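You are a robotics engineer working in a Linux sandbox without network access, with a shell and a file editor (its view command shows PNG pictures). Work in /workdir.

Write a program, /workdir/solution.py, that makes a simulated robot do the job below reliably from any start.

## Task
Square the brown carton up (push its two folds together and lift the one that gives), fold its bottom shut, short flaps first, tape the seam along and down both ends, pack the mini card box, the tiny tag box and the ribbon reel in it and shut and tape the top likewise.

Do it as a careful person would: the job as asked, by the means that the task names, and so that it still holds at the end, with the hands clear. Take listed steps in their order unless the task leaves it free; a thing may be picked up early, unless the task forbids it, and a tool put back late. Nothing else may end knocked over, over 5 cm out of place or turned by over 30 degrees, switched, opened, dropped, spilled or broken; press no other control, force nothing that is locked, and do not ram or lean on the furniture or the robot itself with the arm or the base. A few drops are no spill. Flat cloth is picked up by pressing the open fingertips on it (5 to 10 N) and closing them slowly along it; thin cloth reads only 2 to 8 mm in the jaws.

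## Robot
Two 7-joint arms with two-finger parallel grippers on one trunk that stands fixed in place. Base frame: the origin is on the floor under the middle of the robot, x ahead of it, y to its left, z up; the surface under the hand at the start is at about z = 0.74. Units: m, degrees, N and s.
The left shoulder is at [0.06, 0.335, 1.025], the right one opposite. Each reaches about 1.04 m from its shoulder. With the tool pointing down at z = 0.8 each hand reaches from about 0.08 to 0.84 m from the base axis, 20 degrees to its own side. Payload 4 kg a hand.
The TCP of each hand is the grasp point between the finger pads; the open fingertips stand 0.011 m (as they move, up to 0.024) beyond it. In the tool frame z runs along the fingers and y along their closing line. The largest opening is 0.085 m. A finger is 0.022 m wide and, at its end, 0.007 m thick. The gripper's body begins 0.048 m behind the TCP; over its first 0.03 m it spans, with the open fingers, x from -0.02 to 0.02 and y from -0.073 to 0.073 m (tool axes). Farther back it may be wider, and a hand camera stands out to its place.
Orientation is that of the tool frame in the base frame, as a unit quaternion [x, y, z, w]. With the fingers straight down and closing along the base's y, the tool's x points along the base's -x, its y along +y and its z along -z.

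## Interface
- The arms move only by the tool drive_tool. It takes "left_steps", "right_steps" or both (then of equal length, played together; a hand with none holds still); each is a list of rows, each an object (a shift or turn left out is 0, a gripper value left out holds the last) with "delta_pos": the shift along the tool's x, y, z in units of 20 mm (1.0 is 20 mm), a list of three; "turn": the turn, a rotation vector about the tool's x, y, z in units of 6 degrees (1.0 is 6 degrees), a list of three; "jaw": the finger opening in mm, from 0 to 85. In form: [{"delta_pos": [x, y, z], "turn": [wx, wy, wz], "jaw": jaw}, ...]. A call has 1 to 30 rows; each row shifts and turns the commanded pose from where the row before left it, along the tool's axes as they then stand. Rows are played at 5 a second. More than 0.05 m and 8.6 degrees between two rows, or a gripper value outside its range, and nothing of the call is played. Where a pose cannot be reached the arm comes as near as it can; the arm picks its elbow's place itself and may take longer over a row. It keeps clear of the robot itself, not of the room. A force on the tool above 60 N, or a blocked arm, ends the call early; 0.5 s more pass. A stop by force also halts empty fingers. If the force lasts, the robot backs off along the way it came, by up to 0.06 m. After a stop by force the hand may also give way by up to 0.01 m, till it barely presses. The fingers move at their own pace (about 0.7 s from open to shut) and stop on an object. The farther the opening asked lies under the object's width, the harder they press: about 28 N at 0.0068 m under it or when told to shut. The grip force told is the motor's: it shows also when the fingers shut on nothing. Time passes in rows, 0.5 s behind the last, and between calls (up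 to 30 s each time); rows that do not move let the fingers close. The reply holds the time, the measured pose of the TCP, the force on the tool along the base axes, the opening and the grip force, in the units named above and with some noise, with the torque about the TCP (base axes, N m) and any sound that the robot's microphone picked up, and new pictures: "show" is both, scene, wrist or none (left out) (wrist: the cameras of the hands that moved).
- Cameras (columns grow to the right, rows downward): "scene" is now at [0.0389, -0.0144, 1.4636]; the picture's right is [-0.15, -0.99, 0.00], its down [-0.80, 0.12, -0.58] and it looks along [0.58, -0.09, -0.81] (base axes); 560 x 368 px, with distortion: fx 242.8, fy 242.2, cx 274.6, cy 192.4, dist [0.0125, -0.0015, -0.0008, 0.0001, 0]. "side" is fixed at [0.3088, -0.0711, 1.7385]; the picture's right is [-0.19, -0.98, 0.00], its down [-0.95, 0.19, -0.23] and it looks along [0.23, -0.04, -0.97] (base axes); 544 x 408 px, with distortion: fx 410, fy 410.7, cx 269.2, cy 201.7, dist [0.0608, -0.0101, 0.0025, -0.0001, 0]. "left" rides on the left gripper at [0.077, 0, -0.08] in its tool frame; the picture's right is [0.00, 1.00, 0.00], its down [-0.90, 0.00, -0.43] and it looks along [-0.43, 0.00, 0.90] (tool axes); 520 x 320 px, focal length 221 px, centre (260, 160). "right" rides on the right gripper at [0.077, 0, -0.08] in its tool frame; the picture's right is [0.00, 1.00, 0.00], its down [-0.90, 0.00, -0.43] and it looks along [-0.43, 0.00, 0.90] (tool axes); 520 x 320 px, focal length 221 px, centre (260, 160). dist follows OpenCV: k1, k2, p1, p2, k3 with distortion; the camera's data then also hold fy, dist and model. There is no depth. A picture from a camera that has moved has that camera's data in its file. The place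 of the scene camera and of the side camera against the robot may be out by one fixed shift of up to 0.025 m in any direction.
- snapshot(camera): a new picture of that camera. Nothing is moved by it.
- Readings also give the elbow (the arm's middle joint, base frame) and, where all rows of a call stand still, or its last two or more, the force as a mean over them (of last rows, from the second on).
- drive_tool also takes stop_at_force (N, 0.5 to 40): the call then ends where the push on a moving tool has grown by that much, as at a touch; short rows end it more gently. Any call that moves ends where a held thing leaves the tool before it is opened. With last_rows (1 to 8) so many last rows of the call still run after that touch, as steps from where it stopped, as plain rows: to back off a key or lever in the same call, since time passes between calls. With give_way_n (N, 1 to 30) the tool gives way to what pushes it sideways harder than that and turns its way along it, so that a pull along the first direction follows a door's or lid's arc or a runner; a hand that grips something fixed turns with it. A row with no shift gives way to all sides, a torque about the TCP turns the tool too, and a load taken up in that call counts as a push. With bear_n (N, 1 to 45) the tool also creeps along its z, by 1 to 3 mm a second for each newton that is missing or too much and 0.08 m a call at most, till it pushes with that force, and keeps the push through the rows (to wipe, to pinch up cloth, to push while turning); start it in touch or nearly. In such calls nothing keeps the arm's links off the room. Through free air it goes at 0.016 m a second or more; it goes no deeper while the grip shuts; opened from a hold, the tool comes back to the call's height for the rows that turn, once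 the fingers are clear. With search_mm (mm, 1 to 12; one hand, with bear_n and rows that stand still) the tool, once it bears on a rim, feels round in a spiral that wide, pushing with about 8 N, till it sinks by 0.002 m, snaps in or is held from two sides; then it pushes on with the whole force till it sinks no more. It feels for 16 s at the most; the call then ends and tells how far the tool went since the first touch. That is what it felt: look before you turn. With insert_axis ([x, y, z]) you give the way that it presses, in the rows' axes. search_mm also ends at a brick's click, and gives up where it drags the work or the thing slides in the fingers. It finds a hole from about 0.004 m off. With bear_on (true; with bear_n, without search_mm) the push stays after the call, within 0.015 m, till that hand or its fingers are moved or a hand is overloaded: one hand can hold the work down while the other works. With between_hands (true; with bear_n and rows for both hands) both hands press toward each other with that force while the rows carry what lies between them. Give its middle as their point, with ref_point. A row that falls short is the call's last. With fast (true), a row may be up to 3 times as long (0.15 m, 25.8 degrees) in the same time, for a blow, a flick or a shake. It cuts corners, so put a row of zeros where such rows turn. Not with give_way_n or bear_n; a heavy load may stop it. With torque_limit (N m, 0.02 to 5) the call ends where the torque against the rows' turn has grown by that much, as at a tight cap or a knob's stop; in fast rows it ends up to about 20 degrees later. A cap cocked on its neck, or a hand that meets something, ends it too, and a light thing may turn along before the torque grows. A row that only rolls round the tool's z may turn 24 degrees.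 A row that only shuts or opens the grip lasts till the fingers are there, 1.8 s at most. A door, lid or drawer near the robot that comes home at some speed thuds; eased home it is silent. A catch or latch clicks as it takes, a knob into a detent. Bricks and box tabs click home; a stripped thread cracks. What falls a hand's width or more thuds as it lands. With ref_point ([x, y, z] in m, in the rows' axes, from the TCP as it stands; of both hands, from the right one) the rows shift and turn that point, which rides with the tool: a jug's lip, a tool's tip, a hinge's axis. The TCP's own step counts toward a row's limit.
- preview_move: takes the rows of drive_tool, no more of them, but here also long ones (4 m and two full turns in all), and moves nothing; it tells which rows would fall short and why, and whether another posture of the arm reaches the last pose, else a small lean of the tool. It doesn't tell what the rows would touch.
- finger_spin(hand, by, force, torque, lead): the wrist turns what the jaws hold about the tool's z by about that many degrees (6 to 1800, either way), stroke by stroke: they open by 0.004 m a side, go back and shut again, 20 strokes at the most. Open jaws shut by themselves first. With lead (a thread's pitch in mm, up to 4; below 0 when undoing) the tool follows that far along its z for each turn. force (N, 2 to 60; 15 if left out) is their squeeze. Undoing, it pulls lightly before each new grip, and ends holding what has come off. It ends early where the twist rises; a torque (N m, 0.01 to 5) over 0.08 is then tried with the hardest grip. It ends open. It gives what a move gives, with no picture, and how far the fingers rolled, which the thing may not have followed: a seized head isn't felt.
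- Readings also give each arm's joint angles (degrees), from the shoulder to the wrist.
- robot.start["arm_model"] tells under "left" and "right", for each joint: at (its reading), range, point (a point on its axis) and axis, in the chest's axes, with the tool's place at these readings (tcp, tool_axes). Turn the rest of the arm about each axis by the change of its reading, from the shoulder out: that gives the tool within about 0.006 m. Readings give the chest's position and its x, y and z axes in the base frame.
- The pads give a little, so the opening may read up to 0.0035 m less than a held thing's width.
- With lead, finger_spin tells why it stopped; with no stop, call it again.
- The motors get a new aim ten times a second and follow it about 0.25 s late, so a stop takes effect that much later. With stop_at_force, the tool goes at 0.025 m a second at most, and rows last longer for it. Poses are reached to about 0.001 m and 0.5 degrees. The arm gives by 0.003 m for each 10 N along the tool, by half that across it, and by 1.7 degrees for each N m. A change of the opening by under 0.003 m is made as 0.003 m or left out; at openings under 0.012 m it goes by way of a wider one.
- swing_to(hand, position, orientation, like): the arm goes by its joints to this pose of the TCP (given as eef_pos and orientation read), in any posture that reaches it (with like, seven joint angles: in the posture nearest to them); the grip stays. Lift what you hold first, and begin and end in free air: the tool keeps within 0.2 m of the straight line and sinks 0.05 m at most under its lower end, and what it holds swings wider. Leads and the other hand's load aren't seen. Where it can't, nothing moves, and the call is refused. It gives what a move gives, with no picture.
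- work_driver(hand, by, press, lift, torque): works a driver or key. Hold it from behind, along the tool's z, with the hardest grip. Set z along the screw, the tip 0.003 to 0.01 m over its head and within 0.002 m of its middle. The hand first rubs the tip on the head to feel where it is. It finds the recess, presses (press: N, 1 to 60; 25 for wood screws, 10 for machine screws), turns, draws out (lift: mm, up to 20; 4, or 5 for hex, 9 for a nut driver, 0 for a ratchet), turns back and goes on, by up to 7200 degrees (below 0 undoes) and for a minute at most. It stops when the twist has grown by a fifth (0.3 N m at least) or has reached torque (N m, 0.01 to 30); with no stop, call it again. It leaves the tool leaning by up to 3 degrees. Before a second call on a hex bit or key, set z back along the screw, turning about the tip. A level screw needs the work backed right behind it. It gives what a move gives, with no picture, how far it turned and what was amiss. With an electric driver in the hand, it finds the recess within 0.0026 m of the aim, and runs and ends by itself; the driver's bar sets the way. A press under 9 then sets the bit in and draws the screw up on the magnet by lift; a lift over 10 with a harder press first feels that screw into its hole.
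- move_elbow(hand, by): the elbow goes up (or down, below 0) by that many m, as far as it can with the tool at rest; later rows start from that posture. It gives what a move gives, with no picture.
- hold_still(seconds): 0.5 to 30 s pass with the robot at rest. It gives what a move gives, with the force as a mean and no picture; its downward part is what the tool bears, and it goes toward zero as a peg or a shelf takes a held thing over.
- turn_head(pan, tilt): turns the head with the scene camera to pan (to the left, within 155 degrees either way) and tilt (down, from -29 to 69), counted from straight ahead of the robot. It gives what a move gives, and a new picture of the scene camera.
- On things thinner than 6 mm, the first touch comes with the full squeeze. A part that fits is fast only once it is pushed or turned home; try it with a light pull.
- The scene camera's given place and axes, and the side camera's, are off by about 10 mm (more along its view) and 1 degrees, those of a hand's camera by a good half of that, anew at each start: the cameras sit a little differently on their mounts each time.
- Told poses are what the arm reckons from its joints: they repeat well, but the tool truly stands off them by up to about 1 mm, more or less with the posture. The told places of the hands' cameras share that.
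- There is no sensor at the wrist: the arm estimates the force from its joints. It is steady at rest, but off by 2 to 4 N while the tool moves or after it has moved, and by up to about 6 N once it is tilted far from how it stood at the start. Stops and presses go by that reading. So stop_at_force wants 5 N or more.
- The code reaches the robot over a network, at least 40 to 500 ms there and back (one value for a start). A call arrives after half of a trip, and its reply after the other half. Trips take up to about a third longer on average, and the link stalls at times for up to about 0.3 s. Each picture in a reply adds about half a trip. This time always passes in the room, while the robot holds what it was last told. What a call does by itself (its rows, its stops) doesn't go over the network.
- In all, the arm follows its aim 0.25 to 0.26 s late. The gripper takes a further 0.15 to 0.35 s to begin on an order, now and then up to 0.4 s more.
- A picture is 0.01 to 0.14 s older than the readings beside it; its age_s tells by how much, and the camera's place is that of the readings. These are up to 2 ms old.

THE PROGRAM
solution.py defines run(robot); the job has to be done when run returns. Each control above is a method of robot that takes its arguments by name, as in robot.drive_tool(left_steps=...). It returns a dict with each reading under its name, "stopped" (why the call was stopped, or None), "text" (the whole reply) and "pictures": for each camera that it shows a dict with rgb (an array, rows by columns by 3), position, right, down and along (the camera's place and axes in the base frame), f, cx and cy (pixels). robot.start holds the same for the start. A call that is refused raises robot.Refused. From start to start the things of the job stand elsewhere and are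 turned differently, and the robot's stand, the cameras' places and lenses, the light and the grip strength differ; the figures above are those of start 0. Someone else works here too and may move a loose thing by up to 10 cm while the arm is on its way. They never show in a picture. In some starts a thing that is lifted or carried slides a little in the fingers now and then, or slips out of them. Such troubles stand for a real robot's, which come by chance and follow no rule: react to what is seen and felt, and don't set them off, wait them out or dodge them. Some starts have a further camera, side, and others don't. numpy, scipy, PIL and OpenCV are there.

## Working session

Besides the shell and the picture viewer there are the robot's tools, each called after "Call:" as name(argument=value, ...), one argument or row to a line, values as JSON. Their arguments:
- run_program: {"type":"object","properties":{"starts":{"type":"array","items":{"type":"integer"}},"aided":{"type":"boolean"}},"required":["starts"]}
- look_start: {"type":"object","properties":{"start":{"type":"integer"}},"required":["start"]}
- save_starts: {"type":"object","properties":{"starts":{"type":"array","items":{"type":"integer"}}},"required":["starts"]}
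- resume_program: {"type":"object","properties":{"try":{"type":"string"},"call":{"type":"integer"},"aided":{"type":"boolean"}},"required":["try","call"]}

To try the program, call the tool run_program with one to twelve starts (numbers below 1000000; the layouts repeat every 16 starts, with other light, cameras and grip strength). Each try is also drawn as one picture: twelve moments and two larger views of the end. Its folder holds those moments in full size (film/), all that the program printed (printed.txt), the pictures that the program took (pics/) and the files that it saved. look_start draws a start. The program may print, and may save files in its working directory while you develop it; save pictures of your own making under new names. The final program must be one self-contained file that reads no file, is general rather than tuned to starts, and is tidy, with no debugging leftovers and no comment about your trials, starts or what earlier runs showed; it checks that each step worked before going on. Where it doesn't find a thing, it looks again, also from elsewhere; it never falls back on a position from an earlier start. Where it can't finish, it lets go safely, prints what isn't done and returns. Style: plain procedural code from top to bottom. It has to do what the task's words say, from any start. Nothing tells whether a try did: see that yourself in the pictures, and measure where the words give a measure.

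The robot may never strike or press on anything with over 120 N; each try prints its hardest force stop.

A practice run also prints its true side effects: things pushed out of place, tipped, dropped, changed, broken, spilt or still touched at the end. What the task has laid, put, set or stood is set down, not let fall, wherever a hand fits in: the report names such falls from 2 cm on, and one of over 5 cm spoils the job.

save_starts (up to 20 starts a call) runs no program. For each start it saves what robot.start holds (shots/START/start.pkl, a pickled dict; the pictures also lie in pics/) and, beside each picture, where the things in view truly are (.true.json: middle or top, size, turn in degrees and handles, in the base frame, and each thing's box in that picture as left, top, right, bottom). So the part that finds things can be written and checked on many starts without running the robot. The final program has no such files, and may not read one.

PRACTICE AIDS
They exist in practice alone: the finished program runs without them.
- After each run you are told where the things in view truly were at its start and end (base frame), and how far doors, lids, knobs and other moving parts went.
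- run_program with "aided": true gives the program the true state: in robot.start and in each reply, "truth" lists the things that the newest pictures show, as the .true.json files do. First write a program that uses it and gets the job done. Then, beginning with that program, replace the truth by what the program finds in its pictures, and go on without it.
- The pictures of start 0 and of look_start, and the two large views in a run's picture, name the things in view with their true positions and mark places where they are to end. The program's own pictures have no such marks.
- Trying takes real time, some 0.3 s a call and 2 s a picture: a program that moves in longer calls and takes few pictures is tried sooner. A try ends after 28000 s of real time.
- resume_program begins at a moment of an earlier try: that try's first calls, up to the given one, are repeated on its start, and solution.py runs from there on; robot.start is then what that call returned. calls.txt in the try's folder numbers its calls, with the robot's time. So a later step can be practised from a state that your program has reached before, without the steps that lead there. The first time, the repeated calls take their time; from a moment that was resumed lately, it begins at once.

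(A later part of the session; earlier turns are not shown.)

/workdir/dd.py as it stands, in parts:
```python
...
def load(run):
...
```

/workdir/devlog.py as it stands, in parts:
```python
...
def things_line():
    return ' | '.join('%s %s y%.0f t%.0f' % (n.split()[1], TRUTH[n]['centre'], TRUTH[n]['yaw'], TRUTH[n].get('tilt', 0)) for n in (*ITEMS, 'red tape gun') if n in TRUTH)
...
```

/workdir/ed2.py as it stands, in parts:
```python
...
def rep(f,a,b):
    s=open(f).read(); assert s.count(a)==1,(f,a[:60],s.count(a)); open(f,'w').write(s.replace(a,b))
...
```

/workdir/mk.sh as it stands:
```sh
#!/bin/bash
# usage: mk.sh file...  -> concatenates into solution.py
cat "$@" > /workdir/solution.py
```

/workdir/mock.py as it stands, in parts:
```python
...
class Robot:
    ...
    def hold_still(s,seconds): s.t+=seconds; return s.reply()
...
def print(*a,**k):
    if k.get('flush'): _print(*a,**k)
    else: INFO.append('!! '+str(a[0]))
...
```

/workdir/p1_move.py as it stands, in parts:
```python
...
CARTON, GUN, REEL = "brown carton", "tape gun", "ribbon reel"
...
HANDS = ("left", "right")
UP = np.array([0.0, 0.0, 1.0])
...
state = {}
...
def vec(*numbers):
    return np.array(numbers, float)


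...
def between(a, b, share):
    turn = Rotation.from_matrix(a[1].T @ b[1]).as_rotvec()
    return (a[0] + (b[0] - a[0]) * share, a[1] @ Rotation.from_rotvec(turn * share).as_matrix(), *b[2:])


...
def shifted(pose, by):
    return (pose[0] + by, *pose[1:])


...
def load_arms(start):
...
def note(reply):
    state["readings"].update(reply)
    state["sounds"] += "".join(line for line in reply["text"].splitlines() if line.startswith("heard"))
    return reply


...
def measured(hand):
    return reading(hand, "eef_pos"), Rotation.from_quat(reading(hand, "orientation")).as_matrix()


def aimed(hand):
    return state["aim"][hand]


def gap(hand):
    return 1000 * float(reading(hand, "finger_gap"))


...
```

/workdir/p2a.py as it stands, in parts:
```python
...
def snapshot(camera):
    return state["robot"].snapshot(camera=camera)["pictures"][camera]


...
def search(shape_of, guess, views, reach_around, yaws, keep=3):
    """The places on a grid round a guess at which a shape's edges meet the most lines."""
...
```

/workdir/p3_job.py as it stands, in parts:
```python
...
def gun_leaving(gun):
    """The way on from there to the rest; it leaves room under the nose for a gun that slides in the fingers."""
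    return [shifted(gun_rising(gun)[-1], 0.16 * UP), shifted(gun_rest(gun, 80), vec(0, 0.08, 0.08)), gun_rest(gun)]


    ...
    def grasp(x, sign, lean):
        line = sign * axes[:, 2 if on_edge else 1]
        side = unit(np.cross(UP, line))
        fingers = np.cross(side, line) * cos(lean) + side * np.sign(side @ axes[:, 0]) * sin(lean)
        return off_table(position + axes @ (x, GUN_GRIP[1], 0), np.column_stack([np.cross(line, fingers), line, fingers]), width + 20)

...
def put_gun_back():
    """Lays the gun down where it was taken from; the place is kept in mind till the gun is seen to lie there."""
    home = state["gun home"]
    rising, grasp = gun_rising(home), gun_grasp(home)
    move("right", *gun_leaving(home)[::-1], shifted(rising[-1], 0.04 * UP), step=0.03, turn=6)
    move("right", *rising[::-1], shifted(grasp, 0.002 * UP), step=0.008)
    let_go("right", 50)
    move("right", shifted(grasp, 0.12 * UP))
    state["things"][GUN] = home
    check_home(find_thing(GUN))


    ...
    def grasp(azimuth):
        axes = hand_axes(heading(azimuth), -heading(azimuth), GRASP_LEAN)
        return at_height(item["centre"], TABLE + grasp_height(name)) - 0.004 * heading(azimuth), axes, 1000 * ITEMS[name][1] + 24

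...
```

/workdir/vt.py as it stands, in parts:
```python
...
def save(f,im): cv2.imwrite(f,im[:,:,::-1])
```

```bash
cd /workdir; d=runs/059_start495; wc -l $d/calls.txt; head -3 $d/calls.txt | cut -c1-300; grep -n -i "limit\|stop" $d/calls.txt | cut -c1-260 | head -30; ls $d/pics | wc -l; ls $d/pics | tr '\n' ' ' | cut -c1-4000
```

```text
573 runs/059_start495/calls.txt
1 4.4 s drive_tool
2 5.8 s drive_tool
3 15.5 s swing_to
286
000_left.json 000_left.png 000_right.json 000_right.png 000_scene.json 000_scene.png 000_side.json 000_side.png 007_scene.json 007_scene.png 010_left.json 010_left.png 013_left.json 013_left.png 016_left.json 016_left.png 022_right.json 022_right.png 028_right.json 028_right.png 033_right.json 033_right.png 038_scene.json 038_scene.png 045_scene.json 045_scene.png 046_left.json 046_left.png 047_right.json 047_right.png 059_scene.json 059_scene.png 060_left.json 060_left.png 066_scene.json 066_scene.png 067_left.json 067_left.png 068_right.json 068_right.png 108_scene.json 108_scene.png 109_left.json 109_left.png 112_scene.json 112_scene.png 113_left.json 113_left.png 114_right.json 114_right.png 130_scene.json 130_scene.png 131_left.json 131_left.png 133_scene.json 133_scene.png 134_right.json 134_right.png 142_scene.json 142_scene.png 143_left.json 143_left.png 146_scene.json 146_scene.png 147_right.json 147_right.png 148_left.json 148_left.png 156_scene.json 156_scene.png 157_left.json 157_left.png 161_scene.json 161_scene.png 162_right.json 162_right.png 163_left.json 163_left.png 173_scene.json 173_scene.png 174_left.json 174_left.png 178_scene.json 178_scene.png 179_left.json 179_left.png 180_right.json 180_right.png 193_scene.json 193_scene.png 194_left.json 194_left.png 199_scene.json 199_scene.png 200_left.json 200_left.png 201_right.json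 201_right.png 214_scene.json 214_scene.png 215_left.json 215_left.png 217_right.json 217_right.png 220_scene.json 220_scene.png 221_left.json 221_left.png 222_right.json 222_right.png 230_scene.json 230_scene.png 231_left.json 231_left.png 234_right.json 234_right.png 242_right.json 242_right.png 246_scene.json 246_scene.png 247_left.json 247_left.png 249_scene.json 249_scene.png 250_left.json 250_left.png 252_right.json 252_right.png 267_right.json 267_right.png 283_right.json 283_right.png 288_scene.json 288_scene.png 289_left.json 289_left.png 296_scene.json 296_scene.png 297_left.json 297_left.png 298_right.json 298_right.png 310_scene.json 310_scene.png 311_left.json 311_left.png 317_scene.json 317_scene.png 318_left.json 318_left.png 319_right.json 319_right.png 330_scene.json 330_scene.png 331_left.json 331_left.png 333_left.json 333_left.png 335_left.json 335_left.png 344_scene.json 344_scene.png 345_left.json 345_left.png 347_left.json 347_left.png 349_left.json 349_left.png 358_scene.json 358_scene.png 359_left.json 359_left.png 370_scene.json 370_scene.png 371_left.json 371_left.png 373_left.json 373_left.png 375_left.json 375_left.png 382_scene.json 382_scene.png 383_left.json 383_left.png 392_scene.json 392_scene.png 393_left.json 393_left.png 396_scene.json 396_scene.png 397_left.json 397_left.png 406_left.json 406_left.png 408_left.json 408_left.png 415_scene.json 415_scene.png 416_left.json 416_left.png 427_scene.json 427_scene.png 428_left.json 428_left.png 431_scene.json 431_scene.png 432_right.json 432_right.png 433_left.json 433_left.png 442_scene.json 442_scene.png 443_left.json 443_left.png 448_scene.json 448_scene.png 449_left.json 449_left.png 450_right.json 450_right.png 462_scene.json 462_scene.png 463_left.json 463_left.png 467_scene.json 467_scene.png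 468_left.json 468_left.png 469_right.json 469_right.png 482_scene.json 482_scene.png 483_left.json 483_left.png 485_right.json 485_right.png 487_right.json 487_right.png 495_right.json 495_right.png 507_right.json 507_right.png 511_scene.json 511_scene.png 512_left.json 512_left.png 514_right.json 514_right.png 518_right.json 518_right.png 526_right.json 526_right.png 535_right.json 535_right.png 539_scene.json 539_scene.png 541_right.json 541_right.png 544_scene.json 544_scene.png 545_left.json 545_left.png 547_right.json 547_right.png 551_right.json 551_right.png 559_right.json 559_right.png 563_scene.json 563_scene.png 564_left.json 564_left.png 566_scene.json 566_scene.png 567_left.json 567_left.png 569_right.json 569_right.png 581_right.json 581_right.png 600_right.json 600_right.png 605_scene.json 605_sc
```

```bash
cd /workdir; d=runs/059_start495; sed -n 470,573p $d/calls.txt | awk '{printf "%s:%s %s | ", $1,$2,$4}'; echo; python3 - <<'E'
from PIL import Image, ImageDraw
d='runs/059_start495/pics/'
names=['487_right','495_right','507_right','511_scene','514_right','518_right','526_right','535_right','539_scene','541_right','544_scene','547_right','551_right','559_right','563_scene','569_right']
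W=Image.new('RGB',(4*400,4*255))
for i,n in enumerate(names):
    im=Image.open(d+n+'.png').convert('RGB').resize((400,255)); ImageDraw.Draw(im).text((3,3),n,fill=(255,0,0)); W.paste(im,((i%4)*400,(i//4)*255))
W.save('tmp/w.png')
E
```

```text
470:1397.2 hold_still | 471:1398.6 drive_tool | 472:1401.1 drive_tool | 473:1401.9 drive_tool | 474:1402.0 snapshot | 475:1405.6 drive_tool | 476:1406.8 drive_tool | 477:1407.0 snapshot | 478:1408.0 snapshot | 479:1414.3 drive_tool | 480:1414.5 snapshot | 481:1417.8 drive_tool | 482:1419.3 swing_to | 483:1421.5 drive_tool | 484:1421.7 snapshot | 485:1426.2 drive_tool | 486:1428.1 drive_tool | 487:1429.2 hold_still | 488:1433.1 drive_tool | 489:1434.1 drive_tool | 490:1435.2 hold_still | 491:1442.0 drive_tool | 492:1442.1 snapshot | 493:1445.1 drive_tool | 494:1451.3 drive_tool | 495:1456.4 drive_tool | 496:1458.6 drive_tool | 497:1459.8 hold_still | 498:1461.0 drive_tool | 499:1463.7 drive_tool | 500:1464.5 drive_tool | 501:1464.6 snapshot | 502:1469.4 drive_tool | 503:1471.5 drive_tool | 504:1472.3 drive_tool | 505:1472.4 snapshot | 506:1478.0 drive_tool | 507:1478.1 snapshot | 508:1482.1 drive_tool | 509:1485.1 drive_tool | 510:1485.2 snapshot | 511:1486.1 snapshot | 512:1492.0 drive_tool | 513:1492.2 snapshot | 514:1495.2 drive_tool | 515:1497.9 swing_to | 516:1500.0 drive_tool | 517:1500.1 snapshot | 518:1504.2 drive_tool | 519:1506.1 drive_tool | 520:1507.3 hold_still | 521:1511.1 drive_tool | 522:1512.3 drive_tool | 523:1513.4 hold_still | 524:1519.7 drive_tool | 525:1519.8 snapshot | 526:1521.9 drive_tool | 527:1528.7 swing_to | 528:1530.2 drive_tool | 529:1530.3 snapshot | 530:1531.2 snapshot | 531:1535.9 drive_tool | 532:1536.1 snapshot | 533:1536.9 snapshot | 534:1542.8 drive_tool | 535:1542.9 snapshot | 536:1546.5 drive_tool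 | 537:1548.7 drive_tool | 538:1549.5 drive_tool | 539:1553.0 drive_tool | 540:1556.0 drive_tool | 541:1558.0 drive_tool | 542:1562.7 drive_tool | 543:1564.3 drive_tool | 544:1567.7 drive_tool | 545:1571.0 drive_tool | 546:1577.2 drive_tool | 547:1577.3 snapshot | 548:1579.6 drive_tool | 549:1580.6 drive_tool | 550:1582.2 drive_tool | 551:1583.1 drive_tool | 552:1586.3 drive_tool | 553:1588.1 drive_tool | 554:1589.8 drive_tool | 555:1592.2 drive_tool | 556:1595.4 drive_tool | 557:1597.4 drive_tool | 558:1603.7 drive_tool | 559:1608.5 drive_tool | 560:1610.1 drive_tool | 561:1611.3 hold_still | 562:1613.3 drive_tool | 563:1616.5 drive_tool | 564:1617.3 drive_tool | 565:1617.4 snapshot | 566:1621.4 drive_tool | 567:1623.0 drive_tool | 568:1630.2 swing_to | 569:1631.5 drive_tool | 570:1631.6 snapshot | 571:1632.8 snapshot | 572:1639.6 drive_tool | 573:1640.8 drive_tool | 
```

View /workdir/tmp/w.png

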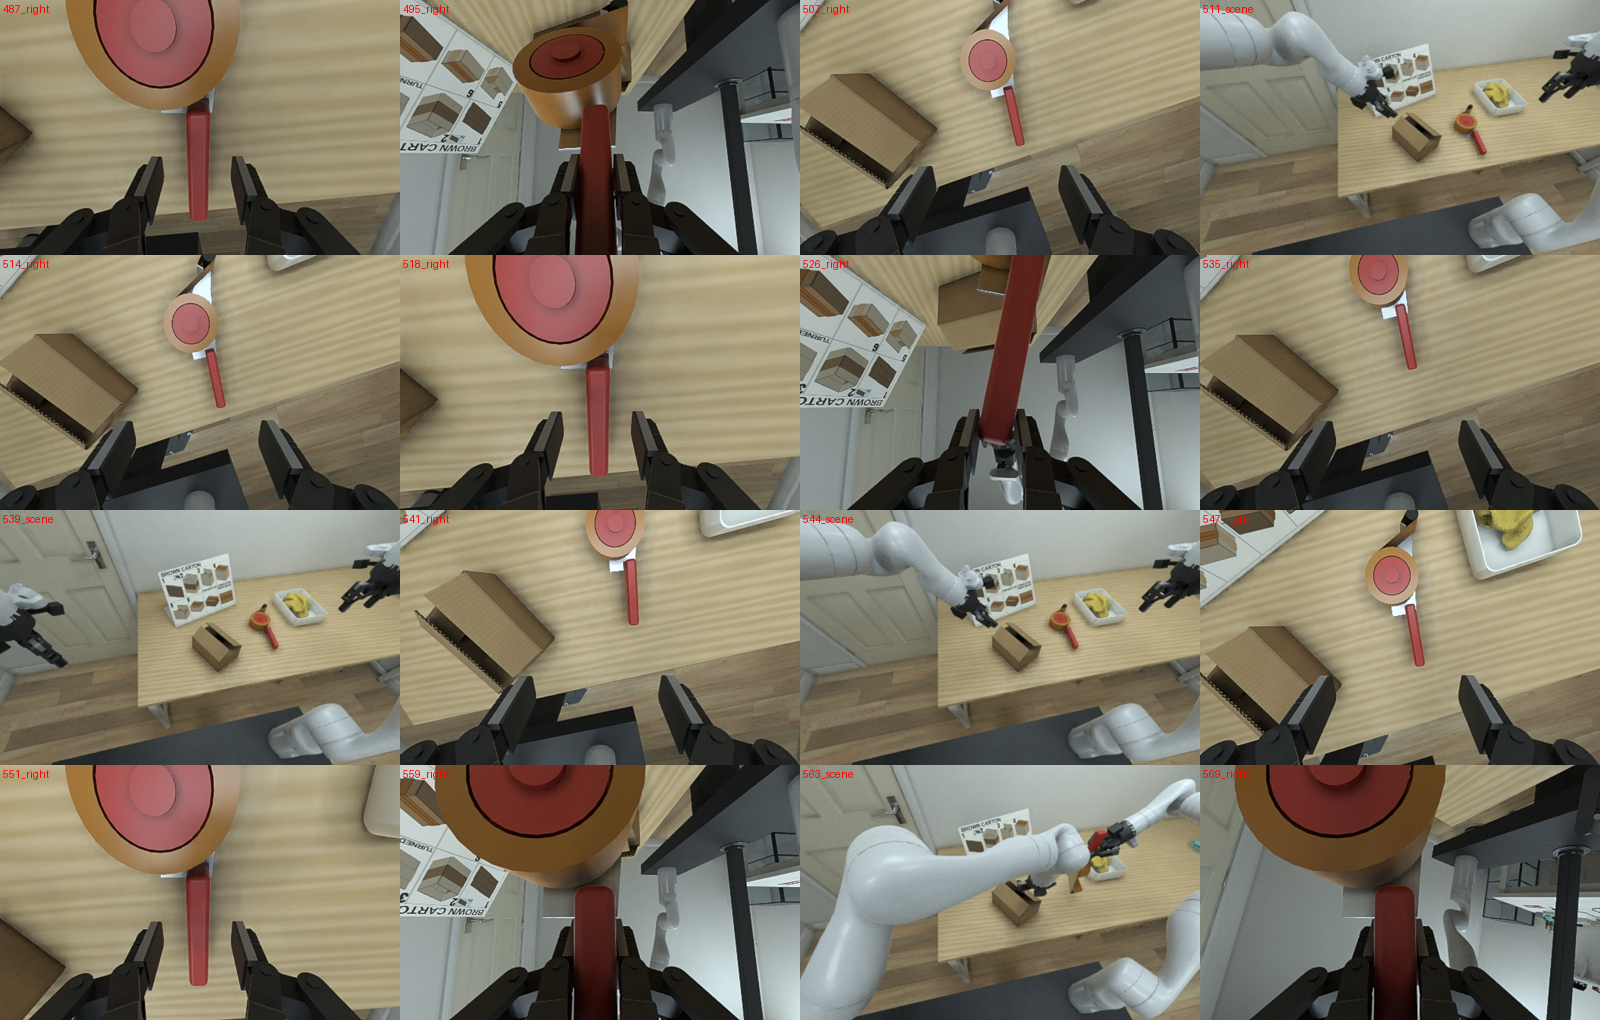

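```bash
cd /workdir; d=runs/059_start495; sed -n 448,472p $d/calls.txt | awk '{printf "%s:%s %s | ", $1,$2,$4}'; echo; cat $d/pics/487_right.json; echo; cat $d/pics/518_right.json; echo; cat rs.py; cat ed2.py; sed -n 595,612p solution.py
```

```text
448:1334.6 drive_tool | 449:1334.7 snapshot | 450:1335.6 snapshot | 451:1341.6 drive_tool | 452:1341.7 snapshot | 453:1347.1 drive_tool | 454:1347.2 snapshot | 455:1351.5 drive_tool | 456:1353.2 drive_tool | 457:1354.3 hold_still | 458:1358.2 drive_tool | 459:1359.4 drive_tool | 460:1360.5 hold_still | 461:1366.8 drive_tool | 462:1366.9 snapshot | 463:1370.0 drive_tool | 464:1376.2 drive_tool | 465:1378.8 drive_tool | 466:1385.5 drive_tool | 467:1388.5 drive_tool | 468:1393.3 drive_tool | 469:1396.0 drive_tool | 470:1397.2 hold_still | 471:1398.6 drive_tool | 472:1401.1 drive_tool | 
{"position": [0.5118, -0.5119, 0.9171], "right": [-0.124, -0.9923, -0.0015], "down": [-0.8953, 0.1112, 0.4313], "along": [-0.4278, 0.0548, -0.9021], "f": 220.9, "cx": 260.0, "cy": 160.0, "age_s": 0.031}
{"position": [0.5277, -0.5117, 0.9169], "right": [-0.1173, -0.9931, 0.0013], "down": [-0.8964, 0.1065, 0.4302], "along": [-0.4273, 0.0492, -0.9027], "f": 220.9, "cx": 260.0, "cy": 160.0, "age_s": 0.031}
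#!/usr/bin/env python3
"""rs.py RUN STATE_N codefile|code : builds solution.py that goes on from a saved state"""
import sys, os, base64, zlib
run, n, code = sys.argv[1:4]
if os.path.exists(code): code = open(code).read()
blob = base64.b64encode(zlib.compress(open(f'runs/{run}/state_{n}.pkl', 'rb').read())).decode()
src = ''.join(open(f).read() for f in ('p1_move.py', 'p2a.py', 'p2b.py', 'p3_job.py', 'devlog.py'))
src += f'''

import base64, zlib
BLOB = {blob!r}
def peek(tag=''):
    snapshot('scene'); PICS.clear(); t = true_box(state['box'])
    print('>> peek', tag, '#%d' % state['calls'], t['centre'][:2].round(3), 'y%.1f a%.1f z%.3f r%.0f' % (t['yaw'], t['angle'], t['z'], t['roll']), true_flaps(), 'L', reading('left', 'force').round(1), 'R', reading('right', 'force').round(1))
def _run(robot):
    state.clear(); state.update(pickle.loads(zlib.decompress(base64.b64decode(BLOB))))
    state.update(robot=robot, readings=dict(robot.start)); state.setdefault('handled', state.get('lifted', set()))
    note(robot.hold_still(seconds=0.5))
    state['aim'] = {{hand: measured(hand) for hand in HANDS}}
    exec({code!r}, globals())
'''
open('solution.py', 'w').write(src)
import re
def rep(f,a,b):
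    s=open(f).read(); assert s.count(a)==1,(f,a[:60],s.count(a)); open(f,'w').write(s.replace(a,b))
def repfn(f,name,new):
    s=open(f).read(); m=re.search(r'^def %s\(.*?\n(?=\n\n(?:def |# |@)|\Z)'%name,s,re.S|re.M); assert m,name
    end=m.end()+(2 if not new else 0); open(f,'w').write(s[:m.start()]+new.lstrip('\n')+s[end:])
    return [block((-x, -y, low), (x, y, high)) for low, high in ((-z, z - 0.012), (z - 0.012, z))]


def thing_pose(thing):
    """The middle and the axes of a thing that rests on the table."""
    roll, pitch = thing["rest"]
    axes = yawed(thing["yaw"]) @ pitched(pitch) @ about((1, 0, 0), roll)
    return at_height(thing["centre"], TABLE - (corners_of(own_shape(thing["name"])) @ axes[2]).min()), axes


def thing_shape(thing):
    return placed(own_shape(thing["name"]), *thing_pose(thing))


def lies_flat(thing):
    return not np.any(thing["rest"])
```

```bash
cd /workdir; python3 - <<'E'
from ed2 import *
rep('p3_job.py','''    move("right", *gun_leaving(home)[::-1], shifted(rising[-1], 0.04 * UP), step=0.03, turn=6)
    move("right", *rising[::-1], shifted(grasp, 0.002 * UP), step=0.008)
''','''    move("right", *gun_leaving(home)[::-1], step=0.03, turn=6)
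    if move("right", rising[-1], step=0.008, feel=10):  # It has slid and stands too steeply on its nose to sink over.
        rising = [shifted(pose, -0.08 * grasp[1][:, 0]) for pose in (*rising, between(aimed("right"), rising[-1], 0.4))]
    move("right", *rising[::-1], shifted(grasp, 0.002 * UP), step=0.008)
''')
E
cat > devback.py <<'E'


# ================= dev: lay the gun back from a resumed moment
def _run(robot):
    state.clear()
    state.update(robot=robot, readings=dict(robot.start), sounds="", loads={}, things={}, handled=set())
    load_arms(pickle.loads(__import__('base64').b64decode(START)))
    note(robot.hold_still(seconds=0.5))
    state["aim"] = {hand: measured(hand) for hand in HANDS}
    state['gun home'] = {'name': GUN, 'centre': vec(0.490, -0.492, 0), 'yaw': -7.1, 'rest': vec(0, 0)}
    state['loads']['right'] = GUN, gap('right')
    global move, find_thing
    real = move
    def move(hand, *way, **kw):
        if kw.get('step') == 0.008 and not kw.get('feel'):
            for pose in way:
                real(hand, pose, **kw); snapshot('scene'); print('>>', things_line())
            return
        r = real(hand, *way, **kw); snapshot('scene'); print('>>', r, things_line()); return r
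    find_thing = lambda name: state['things'][name]
    put_gun_back()
    snapshot('right')
E
python3 - <<'E'
import pickle, base64, glob
p=sorted(glob.glob('/workdir/shots/*/start.pkl'))[0]; print(p)
s=pickle.load(open(p,'rb')); print(list(s))
import re
print(re.search(r'def load_arms.*?\n\n\n', open('/workdir/p1_move.py').read(), re.S).group(0))
print(re.search(r'def between.*?\n\n\n', open('/workdir/p1_move.py').read(), re.S).group(0))
E
```

```text
/workdir/shots/0/start.pkl
['stopped', 'text', 'time', 'left_eef_pos', 'left_orientation', 'left_force', 'left_ft_torque', 'left_finger_gap', 'left_gripper_force', 'left_joint angles', 'left_elbow', 'right_eef_pos', 'right_orientation', 'right_force', 'right_ft_torque', 'right_finger_gap', 'right_gripper_force', 'right_joint angles', 'right_elbow', 'chest position', 'chest axes', 'head pan, tilt', 'pictures', 'arm_model']
def load_arms(start):
    chest = vec(*start["chest position"])
    state["arms"] = {}
    for hand, arm in start["arm_model"].items():
        limits = np.array(arm["range"], float)
        state["arms"][hand] = {
            "at": vec(*arm["at"]), "low": limits[:, 0], "high": limits[:, 1],
            "axes": [unit(vec(*axis)) for axis in arm["axis"]], "points": np.array(arm["point"]) + chest,
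            "tcp": arm["tcp"] + chest, "tool": Rotation.from_matrix(np.array(arm["tool_axes"]).T).as_matrix()}



def between(a, b, share):
    turn = Rotation.from_matrix(a[1].T @ b[1]).as_rotvec()
    return (a[0] + (b[0] - a[0]) * share, a[1] @ Rotation.from_rotvec(turn * share).as_matrix(), *b[2:])
```

```bash
cd /workdir; sed -i '/load_arms(pickle/d' devback.py; ./mk.sh p1_move.py p2a.py p2b.py p3_job.py devlog.py devback.py; python3 -c "import ast;ast.parse(open('solution.py').read())"; tail -12 devlog.py | head -3
```

```text
_push_at = push_at
def push_at(*a): f = _push_at(*a); print('>> press %.1f' % f); return f
_persist = persist
```

Call:
resume_program(
  try="059_start495",
  call=462,
  aided=true,
)

```text
start 495: the program ran to its end; ended at 1383 s after 8 calls; force stops 0; side effects: tape gun is still touched; picture: runs/060_start495/film.png
truly, at the start (base frame, m): brown carton middle [0.502, -0.161, 0.742], turned -112.0 degrees; mini card box middle [0.484, 0.086, 0.756], turned 90.0 degrees; brown carton inside top [0.465, -0.146, 0.811], turned -112.0 degrees; tiny tag box middle [0.373, 0.076, 0.754], turned -65.0 degrees; ribbon reel middle [0.676, 0.113, 0.753], turned 144.0 degrees; brown carton back top flap middle [0.524, -0.316, 0.75], turned to 0.0 degrees (shut 90.0, open 0.0); brown carton back wall middle [0.45, -0.286, 0.75], turned to 178.0 degrees (shut 90.0, open 0.0); red tape gun middle [0.485, -0.491, 0.769], turned -8.0 degrees; brown carton back bottom flap middle [0.376, -0.255, 0.75], turned to 0.0 degrees (shut 90.0, open 0.0); brown carton front top flap middle [0.576, -0.191, 0.742], turned to 0.0 degrees (shut 90.0, open 0.0); brown carton left top flap middle [0.583, -0.164, 0.748],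 turned to 0.0 degrees (shut 90.0, open 0.0); brown carton left wall middle [0.512, -0.135, 0.748], turned to 2.0 degrees (shut 90.0, open 0.0); brown carton front bottom flap middle [0.428, -0.13, 0.742], turned to 0.0 degrees (shut 90.0, open 0.0); brown carton left bottom flap middle [0.442, -0.106, 0.748], turned to 0.0 degrees (shut 90.0, open 0.0); carton leaflet middle [0.865, -0.207, 0.873], turned -73.0 degrees
truly, at the end (base frame, m): brown carton middle [0.467, -0.141, 0.788], turned 27.0 degrees; mini card box middle [0.562, -0.179, 0.763], turned 118.0 degrees; brown carton inside top [0.499, -0.203, 0.748], turned 27.0 degrees; tiny tag box middle [0.446, -0.24, 0.761], turned -64.0 degrees; ribbon reel middle [0.504, -0.21, 0.757], turned 126.0 degrees; red tape gun middle [0.475, -0.492, 0.841], turned -7.0 degrees; brown carton front top flap middle [0.48, -0.166, 0.854], turned to 52.4 degrees (shut 90.0, open 0.0); brown carton right top flap middle [0.557, -0.174, 0.83], turned to 88.0 degrees (shut 90.0, open 0.0); brown carton back top flap middle [0.521, -0.239, 0.854], turned to 52.8 degrees (shut 90.0, open 0.0); brown carton left wall middle [0.415, -0.247, 0.787], turned to 88.4 degrees (shut 90.0, open 0.0); brown carton left top flap middle [0.445, -0.23, 0.83], turned to 88.0 degrees (shut 90.0, open 0.0); brown carton back wall middle [0.534, -0.263, 0.787], turned to 91.6 degrees (shut 90.0, open 0.0); brown carton left bottom flap middle [0.445, -0.23, 0.746], turned to 89.7 degrees (shut 90.0, open 0.0); brown carton back bottom flap middle [0.518, -0.232, 0.742], turned to 89.9 degrees (shut 90.0, open 0.0); brown carton front bottom flap middle [0.483, -0.172, 0.742], turned to 89.9 degrees (shut 90.0, open 0.0); t-shirt basket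 middle [0.702, -0.77, 0.772], turned 0.0 degrees
truly, parts that move: brown carton back top flap turns from 90 (shut) to 0 (open) degrees: 0 at the start, -50.7 to 90 on the way, 52.8 at the end; brown carton back wall turns from 90 (shut) to 0 (open) degrees: 178 at the start, 45 to 178 on the way, 91.6 at the end; brown carton back bottom flap turns from 90 (shut) to 0 (open) degrees: 0 at the start, -3.1 to 90.5 on the way, 89.9 at the end; brown carton front top flap turns from 90 (shut) to 0 (open) degrees: 0 at the start, -44.9 to 89.9 on the way, 52.4 at the end; brown carton left top flap turns from 90 (shut) to 0 (open) degrees: 0 at the start, 0 to 140.7 on the way, 88 at the end; brown carton left wall turns from 90 (shut) to 0 (open) degrees: 2 at the start, 2 to 135 on the way, 88.4 at the end; brown carton front bottom flap turns from 90 (shut) to 0 (open) degrees: 0 at the start, -1.5 to 90.4 on the way, 89.9 at the end; brown carton left bottom flap turns from 90 (shut) to 0 (open) degrees: 0 at the start, 0 to 152.4 on the way, 89.7 at the end
ERROR Traceback (most recent call last):
  File "solution.py", line 2253, in run
    try: _run(robot)
         ~~~~^^^^^^^
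  File "solution.py", line 2275, in _run
    put_gun_back()
    ~~~~~~~~~~~~^^
  File "solution.py", line 1730, in put_gun_back
    move("right", *rising[::-1], shifted(grasp, 0.002 * UP), step=0.008)
    ~~~~^^^^^^^^^^^^^^^^^^^^^^^^^^^^^^^^^^^^^^^^^^^^^^^^^^^^^^^^^^^^^^^^
  File "solution.py", line 2271, in move
    real(hand, pose, **kw); snapshot('scene'); print('>>', things_line())
    ~~~~^^^^^^^^^^^^^^^^^^
  File "solution.py", line 322, in move
    return go({hand: list(way)}, **options)
  File "solution.py", line 2129, in go
    try: return _go(ways, **kw)
                ~~~^^^^^^^^^^^^
  File "solution.py", line 304, in go
    check_loads()
    ~~~~~~~~~~~^^
  File "solution.py", line 263, in check_loads
    raise Trouble(f"the {name} has slipped out of the fingers")
<run_path>.Trouble: the tape gun has slipped out of the fingers
```

```bash
cd /workdir; ls runs/060_start495 runs/060_start495/pics | tail -30; cat runs/060_start495/log.txt | cut -c1-260
```

```text
runs/060_start495:
calls.txt
film
film.png
log.txt
pics
printed.txt
solution.py

runs/060_start495/pics:
515_right.json
515_right.png
518_scene.json
518_scene.png
520_scene.json
520_scene.png
522_scene.json
522_scene.png
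 #2 t1373 .put_gun_back:1727 r [ 0.47  -0.507  1.04 ] e [0 0 0] 0.3 F [-2  0 -4] T [ 0.1 -0.2  0.2] g24.1 q [-59  30 -58  82  25  82  -7]
>> False card [0.562, -0.179, 0.763] y118 t0 | tag [0.446, -0.24, 0.761] y-64 t0 | reel [0.504, -0.21, 0.757] y126 t0 | tape [0.504, -0.492, 0.958] y-5 t61
 #4 t1378 .put_gun_back:1728 r [ 0.47  -0.506  0.963] e [ 0  1 82] 0.5 F [-2 -2  1] T [ 0.3 -0.4  0. ] g24.1 q [-57  33 -54  92  28  69 -10]
>> STOPPED stopped in row 11 (right hand): the force on the tool changed by as much as was asked; the commanded pose now lies on the row's line, as far along as the tool got
>> True card [0.562, -0.179, 0.763] y118 t0 | tag [0.446, -0.24, 0.761] y-64 t0 | reel [0.504, -0.21, 0.757] y126 t0 | tape [0.504, -0.492, 0.881] y-6 t61
 #6 t1381 .put_gun_back:1730 r [ 0.392 -0.498  0.934] e [ 2 -1  4] 2.7 F [2 0 6] T [-0.3 -1.2  0.2] g23.2 q [-70  25 -58 111  26  55  -7]
>> card [0.562, -0.179, 0.763] y118 t0 | tag [0.446, -0.24, 0.761] y-64 t0 | reel [0.504, -0.21, 0.757] y126 t0 | tape [0.453, -0.488, 0.866] y-8 t47
 #8 t1383 .put_gun_back:1730 r [ 0.39  -0.499  0.885] e [ 0 -2  5] 2.5 F [-4 -1  8] T [-0.3 -1.4 -0. ] g22.4 q [-66  29 -52 116  32  48 -12]
>> !!! #8 ERROR Traceback (most recent call last):
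  File "solution.py", line 2253, in run
    try: _run(robot)
         ~~~~^^^^^^^
  File "solution.py", line 2275, in _run
    put_gun_back()
    ~~~~~~~~~~~~^^
  File "solution.py", line 1730, in put_gun_back
    move("right", *rising[::-1], shifted(grasp, 0.002 * UP), step=0.008)
    ~~~~^^^^^^^^^^^^^^^^^^^^^^^^^^^^^^^^^^^^^^^^^^^^^^^^^^^^^^^^^^^^^^^^
  File "solution.py", line 2271, in move
    real(hand, pose, **kw); snapshot('scene'); print('>>', things_line())
    ~~~~^^^^^^^^^^^^^^^^^^
  File "solution.py", line 322, in move
    return go({hand: list(way)}, **options)
  File "solution.py", line 2129, in go
    try: return _go(ways, **kw)
                ~~~^^^^^^^^^^^^
  File "solution.py", line 304, in go
    check_loads()
    ~~~~~~~~~~~^^
  File "solution.py", line 263, in check_loads
    raise Trouble(f"the {name} has slipped out of the fingers")
<run_path>.Trouble: the tape gun has slipped out of the fingers

>> END real 19 s card [0.562, -0.179, 0.763] y118 t0 | tag [0.446, -0.24, 0.761] y-64 t0 | reel [0.504, -0.21, 0.757] y126 t0 | tape [0.475, -0.492, 0.841] y-7 t32 bb=90 bt=53 fb=90 ft=52 lb=90 lt=88 rt=88
```

View /workdir/runs/060_start495/film.png

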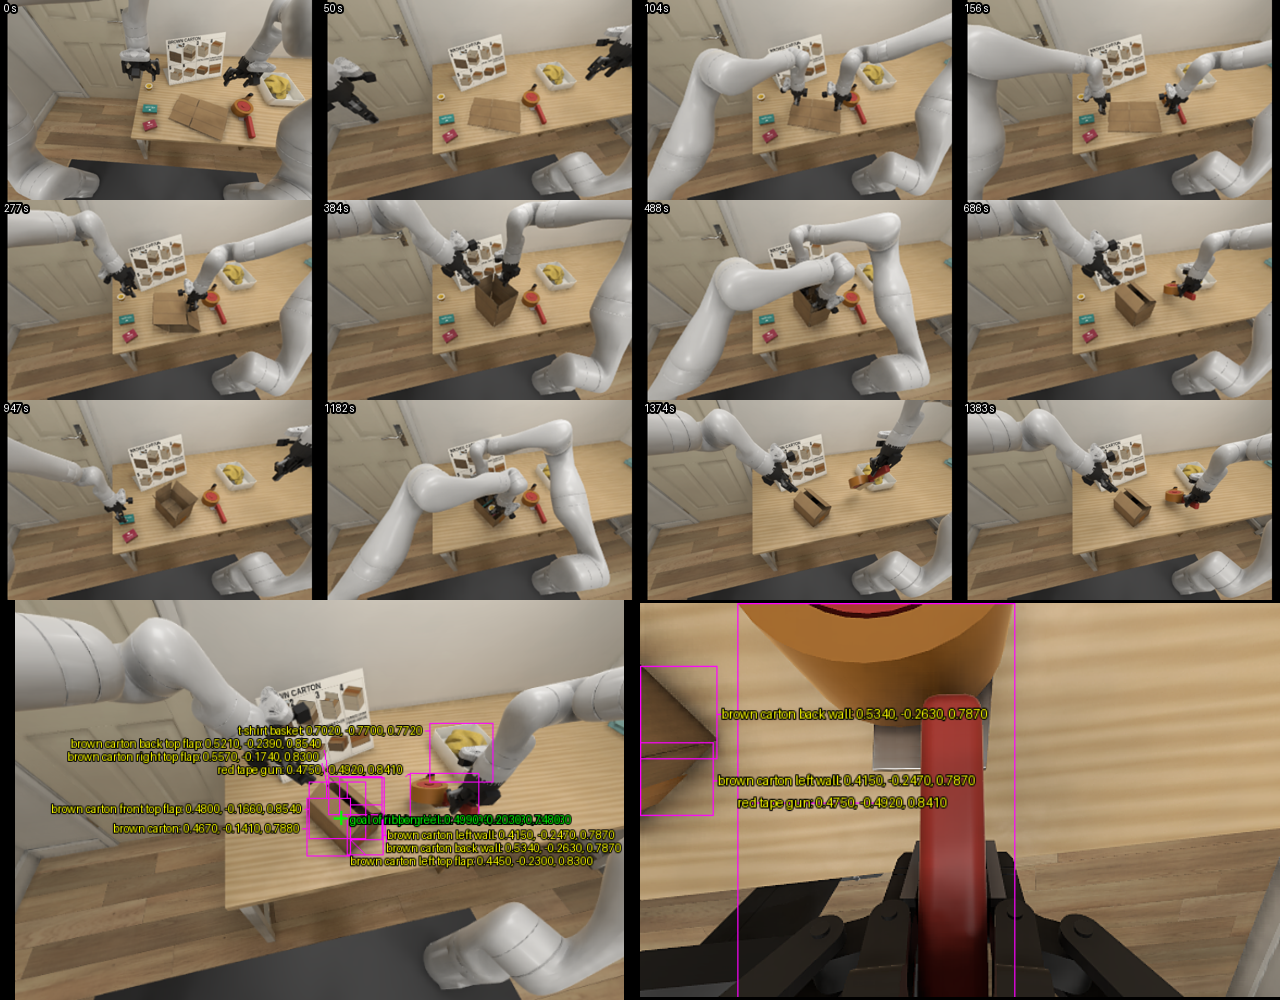

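```bash
cd /workdir; sed -i "s/GUN, gap('right')/GUN, 21.5/" devback.py; ./mk.sh p1_move.py p2a.py p2b.py p3_job.py devlog.py devback.py; grep -n "21.5" devback.py
```

```text
10:    state['loads']['right'] = GUN, 21.5
```

Call:
resume_program(
  try="059_start495",
  call=462,
  aided=true,
)

```text
start 495: the program ran to its end; ended at 1395 s after 21 calls; force stops 0; side effects: none; picture: runs/061_start495/film.png
truly, at the start (base frame, m): brown carton middle [0.502, -0.161, 0.742], turned -112.0 degrees; mini card box middle [0.484, 0.086, 0.756], turned 90.0 degrees; brown carton inside top [0.465, -0.146, 0.811], turned -112.0 degrees; tiny tag box middle [0.373, 0.076, 0.754], turned -65.0 degrees; ribbon reel middle [0.676, 0.113, 0.753], turned 144.0 degrees; brown carton back top flap middle [0.524, -0.316, 0.75], turned to 0.0 degrees (shut 90.0, open 0.0); brown carton back wall middle [0.45, -0.286, 0.75], turned to 178.0 degrees (shut 90.0, open 0.0); red tape gun middle [0.485, -0.491, 0.769], turned -8.0 degrees; brown carton back bottom flap middle [0.376, -0.255, 0.75], turned to 0.0 degrees (shut 90.0, open 0.0); brown carton front top flap middle [0.576, -0.191, 0.742], turned to 0.0 degrees (shut 90.0, open 0.0); brown carton left top flap middle [0.583, -0.164, 0.748], turned to 0.0 degrees (shut 90.0, open 0.0); brown carton left wall middle [0.512, -0.135, 0.748], turned to 2.0 degrees (shut 90.0, open 0.0); brown carton front bottom flap middle [0.428, -0.13, 0.742], turned to 0.0 degrees (shut 90.0, open 0.0); brown carton left bottom flap middle [0.442, -0.106, 0.748], turned to 0.0 degrees (shut 90.0, open 0.0); carton leaflet middle [0.865, -0.207, 0.873], turned -73.0 degrees
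truly, at the end (base frame, m): brown carton middle [0.467, -0.141, 0.788], turned 27.0 degrees; brown carton inside top [0.499, -0.203, 0.748], turned 27.0 degrees; ribbon reel middle [0.504, -0.21, 0.757], turned 126.0 degrees; red tape gun middle [0.526, -0.498, 0.769], turned -6.0 degrees; brown carton front top flap middle [0.48, -0.166, 0.854], turned to 52.4 degrees (shut 90.0, open 0.0); brown carton right top flap middle [0.557, -0.174, 0.83], turned to 88.0 degrees (shut 90.0, open 0.0); brown carton back top flap middle [0.521, -0.239, 0.854], turned to 52.8 degrees (shut 90.0, open 0.0); brown carton left wall middle [0.415, -0.247, 0.787], turned to 88.4 degrees (shut 90.0, open 0.0); brown carton left top flap middle [0.445, -0.23, 0.83], turned to 88.0 degrees (shut 90.0, open 0.0); brown carton back wall middle [0.534, -0.263, 0.787], turned to 91.6 degrees (shut 90.0, open 0.0); brown carton right wall middle [0.587, -0.158, 0.787], turned to 88.4 degrees (shut 90.0, open 0.0); brown carton left bottom flap middle [0.445, -0.23, 0.746], turned to 89.7 degrees (shut 90.0, open 0.0); brown carton back bottom flap middle [0.518, -0.232, 0.742], turned to 89.9 degrees (shut 90.0, open 0.0); t-shirt basket middle [0.702, -0.77, 0.772], turned 0.0 degrees; yellow t-shirt middle [0.714, -0.767, 0.777], its own corners (two of the hem, then the upper outer ends) [[0.728, -0.815, 0.745], [0.668, -0.798, 0.746], [0.627, -0.769, 0.745], [0.727, -0.732, 0.746]], the middle of its top edge [0.668, -0.785, 0.791], 18% lying open
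truly, parts that move: brown carton back top flap turns from 90 (shut) to 0 (open) degrees: 0 at the start, 0 to 52.8 on the way, 52.8 at the end; brown carton back wall turns from 90 (shut) to 0 (open) degrees: 178 at the start, 91.6 to 178 on the way, 91.6 at the end; brown carton back bottom flap turns from 90 (shut) to 0 (open) degrees: 0 at the start, 0 to 89.9 on the way, 89.9 at the end; brown carton front top flap turns from 90 (shut) to 0 (open) degrees: 0 at the start, 0 to 52.4 on the way, 52.4 at the end; brown carton left top flap turns from 90 (shut) to 0 (open) degrees: 0 at the start, 0 to 88 on the way, 88 at the end; brown carton left wall turns from 90 (shut) to 0 (open) degrees: 2 at the start, 2 to 88.4 on the way, 88.4 at the end; brown carton front bottom flap turns from 90 (shut) to 0 (open) degrees: 0 at the start, 0 to 0 on the way, 0 at the end; brown carton left bottom flap turns from 90 (shut) to 0 (open) degrees: 0 at the start, 0 to 89.7 on the way, 89.7 at the end
```

```bash
cd /workdir; d=$(ls -d runs/*start495 | tail -1); echo $d; cut -c1-260 $d/log.txt | sed 's/card .*| tape/tape/'
```

```text
runs/061_start495
 #2 t1373 .put_gun_back:1727 r [ 0.47  -0.507  1.041] e [0 0 0] 0.4 F [-1  0 -3] T [ 0.1 -0.   0.1] g24.1 q [-58  29 -56  82  24  81  -6]
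>> False reel [0.504, -0.21, 0.757] y126 t0 | tape [0.504, -0.493, 0.959] y-6 t61
 #4 t1378 .put_gun_back:1728 r [ 0.47  -0.506  0.963] e [ 1  1 82] 0.4 F [-1 -1  0] T [ 0.3 -0.7  0.1] g24.1 q [-58  33 -55  92  29  69 -10]
>> STOPPED stopped in row 12 (right hand): the force on the tool changed by as much as was asked; the commanded pose now lies on the row's line, as far along as the tool got
>> True reel [0.504, -0.21, 0.757] y126 t0 | tape [0.505, -0.492, 0.881] y-5 t61
 #6 t1381 .put_gun_back:1730 r [ 0.393 -0.497  0.934] e [2 0 4] 2.8 F [3 0 5] T [-0.3 -1.1  0.1] g23.2 q [-71  25 -59 111  27  55  -8]
>> reel [0.504, -0.21, 0.757] y126 t0 | tape [0.453, -0.488, 0.867] y-8 t47
 #8 t1383 .put_gun_back:1730 r [ 0.39  -0.498  0.886] e [ 0 -1  6] 2.5 F [-2 -1  7] T [-0.4 -1.3  0. ] g22.1 q [-66  29 -54 116  32  48 -13]
>> reel [0.504, -0.21, 0.757] y126 t0 | tape [0.474, -0.49, 0.842] y-7 t32
 #10 t1385 .put_gun_back:1730 r [ 0.369 -0.494  0.846] e [-1  0  3] 0.9 F [-2 -1  3] T [ 0.  -0.6  0.3] g21.6 q [-64  33 -50 120  38  43 -17]
>> reel [0.504, -0.21, 0.757] y126 t0 | tape [0.461, -0.488, 0.819] y-7 t21
 #12 t1387 .put_gun_back:1730 r [ 0.358 -0.493  0.808] e [-1  0  3] 1.1 F [-1 -1  2] T [-0.1 -0.9  0.2] g21.6 q [-60  35 -43 125  44  35 -22]
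>> reel [0.504, -0.21, 0.757] y126 t0 | tape [0.452, -0.487, 0.797] y-7 t12
 #14 t1390 .put_gun_back:1730 r [ 0.433 -0.502  0.772] e [-2  0  3] 1.0 F [-2 -2  1] T [ 0.1 -0.9  0.2] g21.6 q [-51  45 -39 113  46  38 -25]
>> reel [0.504, -0.21, 0.757] y126 t0 | tape [0.526, -0.496, 0.774] y-7 t2
 #16 t1392 put_gun_back.let_go.set_jaws:331 r [ 0.434 -0.503  0.771] e [-2  0  2] 1.1 F [-2  0  0] T [ 0.1 -0.4  0.2] g50.1 q [-51  45 -38 113  47  38 -25]
>> False reel [0.504, -0.21, 0.757] y126 t0 | tape [0.526, -0.498, 0.769] y-6 t0
 #19 t1395 .put_gun_back:1732 r [ 0.434 -0.502  0.888] e [-1  0  1] 0.4 F [ 0 -2  0] T [0.3 0.  0.2] g50.1 q [-59  35 -51 105  32  56 -13]
>> False reel [0.504, -0.21, 0.757] y126 t0 | tape [0.526, -0.498, 0.769] y-6 t0
>> END real 32 s reel [0.504, -0.21, 0.757] y126 t0 | tape [0.526, -0.498, 0.769] y-6 t0 bb=90 bt=53 ft=52 lb=90 lt=88 rt=88
```

Call:
resume_program(
  try="059_start495",
  call=492,
  aided=true,
)

```text
start 495: the program ran to its end; ended at 1445 s after 2 calls; force stops 1, the hardest at 60 N; side effects: none; picture: runs/062_start495/film.png
truly, at the start (base frame, m): brown carton middle [0.502, -0.161, 0.742], turned -112.0 degrees; mini card box middle [0.484, 0.086, 0.756], turned 90.0 degrees; brown carton inside top [0.465, -0.146, 0.811], turned -112.0 degrees; tiny tag box middle [0.373, 0.076, 0.754], turned -65.0 degrees; ribbon reel middle [0.676, 0.113, 0.753], turned 144.0 degrees; brown carton back top flap middle [0.524, -0.316, 0.75], turned to 0.0 degrees (shut 90.0, open 0.0); brown carton back wall middle [0.45, -0.286, 0.75], turned to 178.0 degrees (shut 90.0, open 0.0); red tape gun middle [0.485, -0.491, 0.769], turned -8.0 degrees; brown carton back bottom flap middle [0.376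, -0.255, 0.75], turned to 0.0 degrees (shut 90.0, open 0.0); brown carton front top flap middle [0.576, -0.191, 0.742], turned to 0.0 degrees (shut 90.0, open 0.0); brown carton left top flap middle [0.583, -0.164, 0.748], turned to 0.0 degrees (shut 90.0, open 0.0); brown carton left wall middle [0.512, -0.135, 0.748], turned to 2.0 degrees (shut 90.0, open 0.0); brown carton front bottom flap middle [0.428, -0.13, 0.742], turned to 0.0 degrees (shut 90.0, open 0.0); brown carton left bottom flap middle [0.442, -0.106, 0.748], turned to 0.0 degrees (shut 90.0, open 0.0); carton leaflet middle [0.865, -0.207, 0.873], turned -73.0 degrees
truly, at the end (base frame, m): brown carton middle [0.467, -0.141, 0.788], turned 27.0 degrees; brown carton inside top [0.499, -0.203, 0.748], turned 27.0 degrees; ribbon reel middle [0.504, -0.21, 0.757], turned 126.0 degrees; brown carton front top flap middle [0.48, -0.166, 0.854], turned to 52.4 degrees (shut 90.0, open 0.0); brown carton right top flap middle [0.557, -0.174, 0.83], turned to 88.0 degrees (shut 90.0, open 0.0); brown carton back top flap middle [0.521, -0.239, 0.854], turned to 52.8 degrees (shut 90.0, open 0.0); brown carton left top flap middle [0.445, -0.23, 0.83], turned to 88.0 degrees (shut 90.0, open 0.0); red tape gun middle [0.412, -0.514, 0.769], turned -13.0 degrees; brown carton right wall middle [0.587, -0.158, 0.787], turned to 88.4 degrees (shut 90.0, open 0.0); brown carton left wall middle [0.415, -0.247, 0.787], turned to 88.4 degrees (shut 90.0, open 0.0); brown carton back wall middle [0.534, -0.263, 0.787], turned to 91.6 degrees (shut 90.0, open 0.0); brown carton left bottom flap middle [0.445, -0.23, 0.746], turned to 89.7 degrees (shut 90.0, open 0.0); brown carton back bottom flap middle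 [0.518, -0.232, 0.742], turned to 89.9 degrees (shut 90.0, open 0.0)
truly, parts that move: brown carton back top flap turns from 90 (shut) to 0 (open) degrees: 0 at the start, 0 to 52.8 on the way, 52.8 at the end; brown carton back wall turns from 90 (shut) to 0 (open) degrees: 178 at the start, 91.6 to 178 on the way, 91.6 at the end; brown carton back bottom flap turns from 90 (shut) to 0 (open) degrees: 0 at the start, 0 to 89.9 on the way, 89.9 at the end; brown carton front top flap turns from 90 (shut) to 0 (open) degrees: 0 at the start, 0 to 52.4 on the way, 52.4 at the end; brown carton left top flap turns from 90 (shut) to 0 (open) degrees: 0 at the start, 0 to 88 on the way, 88 at the end; brown carton left wall turns from 90 (shut) to 0 (open) degrees: 2 at the start, 2 to 88.4 on the way, 88.4 at the end; brown carton front bottom flap turns from 90 (shut) to 0 (open) degrees: 0 at the start, 0 to 0 on the way, 0 at the end; brown carton left bottom flap turns from 90 (shut) to 0 (open) degrees: 0 at the start, 0 to 89.7 on the way, 89.7 at the end
ERROR Traceback (most recent call last):
  File "solution.py", line 2253, in run
    try: _run(robot)
         ~~~~^^^^^^^
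  File "solution.py", line 2275, in _run
    put_gun_back()
    ~~~~~~~~~~~~^^
  File "solution.py", line 1727, in put_gun_back
    move("right", *gun_leaving(home)[::-1], step=0.03, turn=6)
    ~~~~^^^^^^^^^^^^^^^^^^^^^^^^^^^^^^^^^^^^^^^^^^^^^^^^^^^^^^
  File "solution.py", line 2273, in move
    r = real(hand, *way, **kw); snapshot('scene'); print('>>', r, things_line()); return r
  File "solution.py", line 322, in move
    return go({hand: list(way)}, **options)
  File "solution.py", line 2129, in go
    try: return _go(ways, **kw)
                ~~~^^^^^^^^^^^^
  File "solution.py", line 304, in go
    check_loads()
    ~~~~~~~~~~~^^
  File "solution.py", line 263, in check_loads
    raise Trouble(f"the {name} has slipped out of the fingers")
<run_path>.Trouble: the tape gun has slipped out of the fingers
```

```bash
cd /workdir; d=$(ls -d runs/*start495 | tail -1); echo $d; cut -c1-260 $d/log.txt | sed 's/card .*| tape/tape/; s/reel .*| tape/tape/'
```

```text
runs/062_start495
 #2 t1445 .put_gun_back:1727 r [ 0.481 -0.445  1.056] e [12 62 16] 44.7 F [-1 -1  1] T [ 0.3 -0.2  0.1] g0.0 q [-46  26 -43  78  12  85 -48]
>> !!! #2 ERROR Traceback (most recent call last):
  File "solution.py", line 2253, in run
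    try: _run(robot)
         ~~~~^^^^^^^
  File "solution.py", line 2275, in _run
    put_gun_back()
    ~~~~~~~~~~~~^^
  File "solution.py", line 1727, in put_gun_back
    move("right", *gun_leaving(home)[::-1], step=0.03, turn=6)
    ~~~~^^^^^^^^^^^^^^^^^^^^^^^^^^^^^^^^^^^^^^^^^^^^^^^^^^^^^^
  File "solution.py", line 2273, in move
    r = real(hand, *way, **kw); snapshot('scene'); print('>>', r, things_line()); return r
  File "solution.py", line 322, in move
    return go({hand: list(way)}, **options)
  File "solution.py", line 2129, in go
    try: return _go(ways, **kw)
                ~~~^^^^^^^^^^^^
  File "solution.py", line 304, in go
    check_loads()
    ~~~~~~~~~~~^^
  File "solution.py", line 263, in check_loads
    raise Trouble(f"the {name} has slipped out of the fingers")
<run_path>.Trouble: the tape gun has slipped out of the fingers

>> END real 6 s tape [0.412, -0.514, 0.769] y-13 t0 bb=90 bt=53 ft=52 lb=90 lt=88 rt=88
```

```bash
cd /workdir; tail -6 runs/062_start495/calls.txt; sed -n 460,466p runs/062_start495/calls.txt; ls runs/062_start495/pics; cat runs/062_start495/printed.txt | head -3
```

```text
489 1434.1 s drive_tool
490 1435.2 s hold_still
491 1437.1 s drive_tool
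492 1437.2 s snapshot
493 1438.4 s hold_still
494 1445.1 s drive_tool
460 1360.5 s hold_still
461 1366.8 s drive_tool
462 1366.9 s snapshot
463 1370.0 s drive_tool
464 1376.2 s drive_tool
465 1378.8 s drive_tool
466 1385.5 s drive_tool
547_right.json
547_right.png
ERROR Traceback (most recent call last):
  File "solution.py", line 2253, in run
    try: _run(robot)
```

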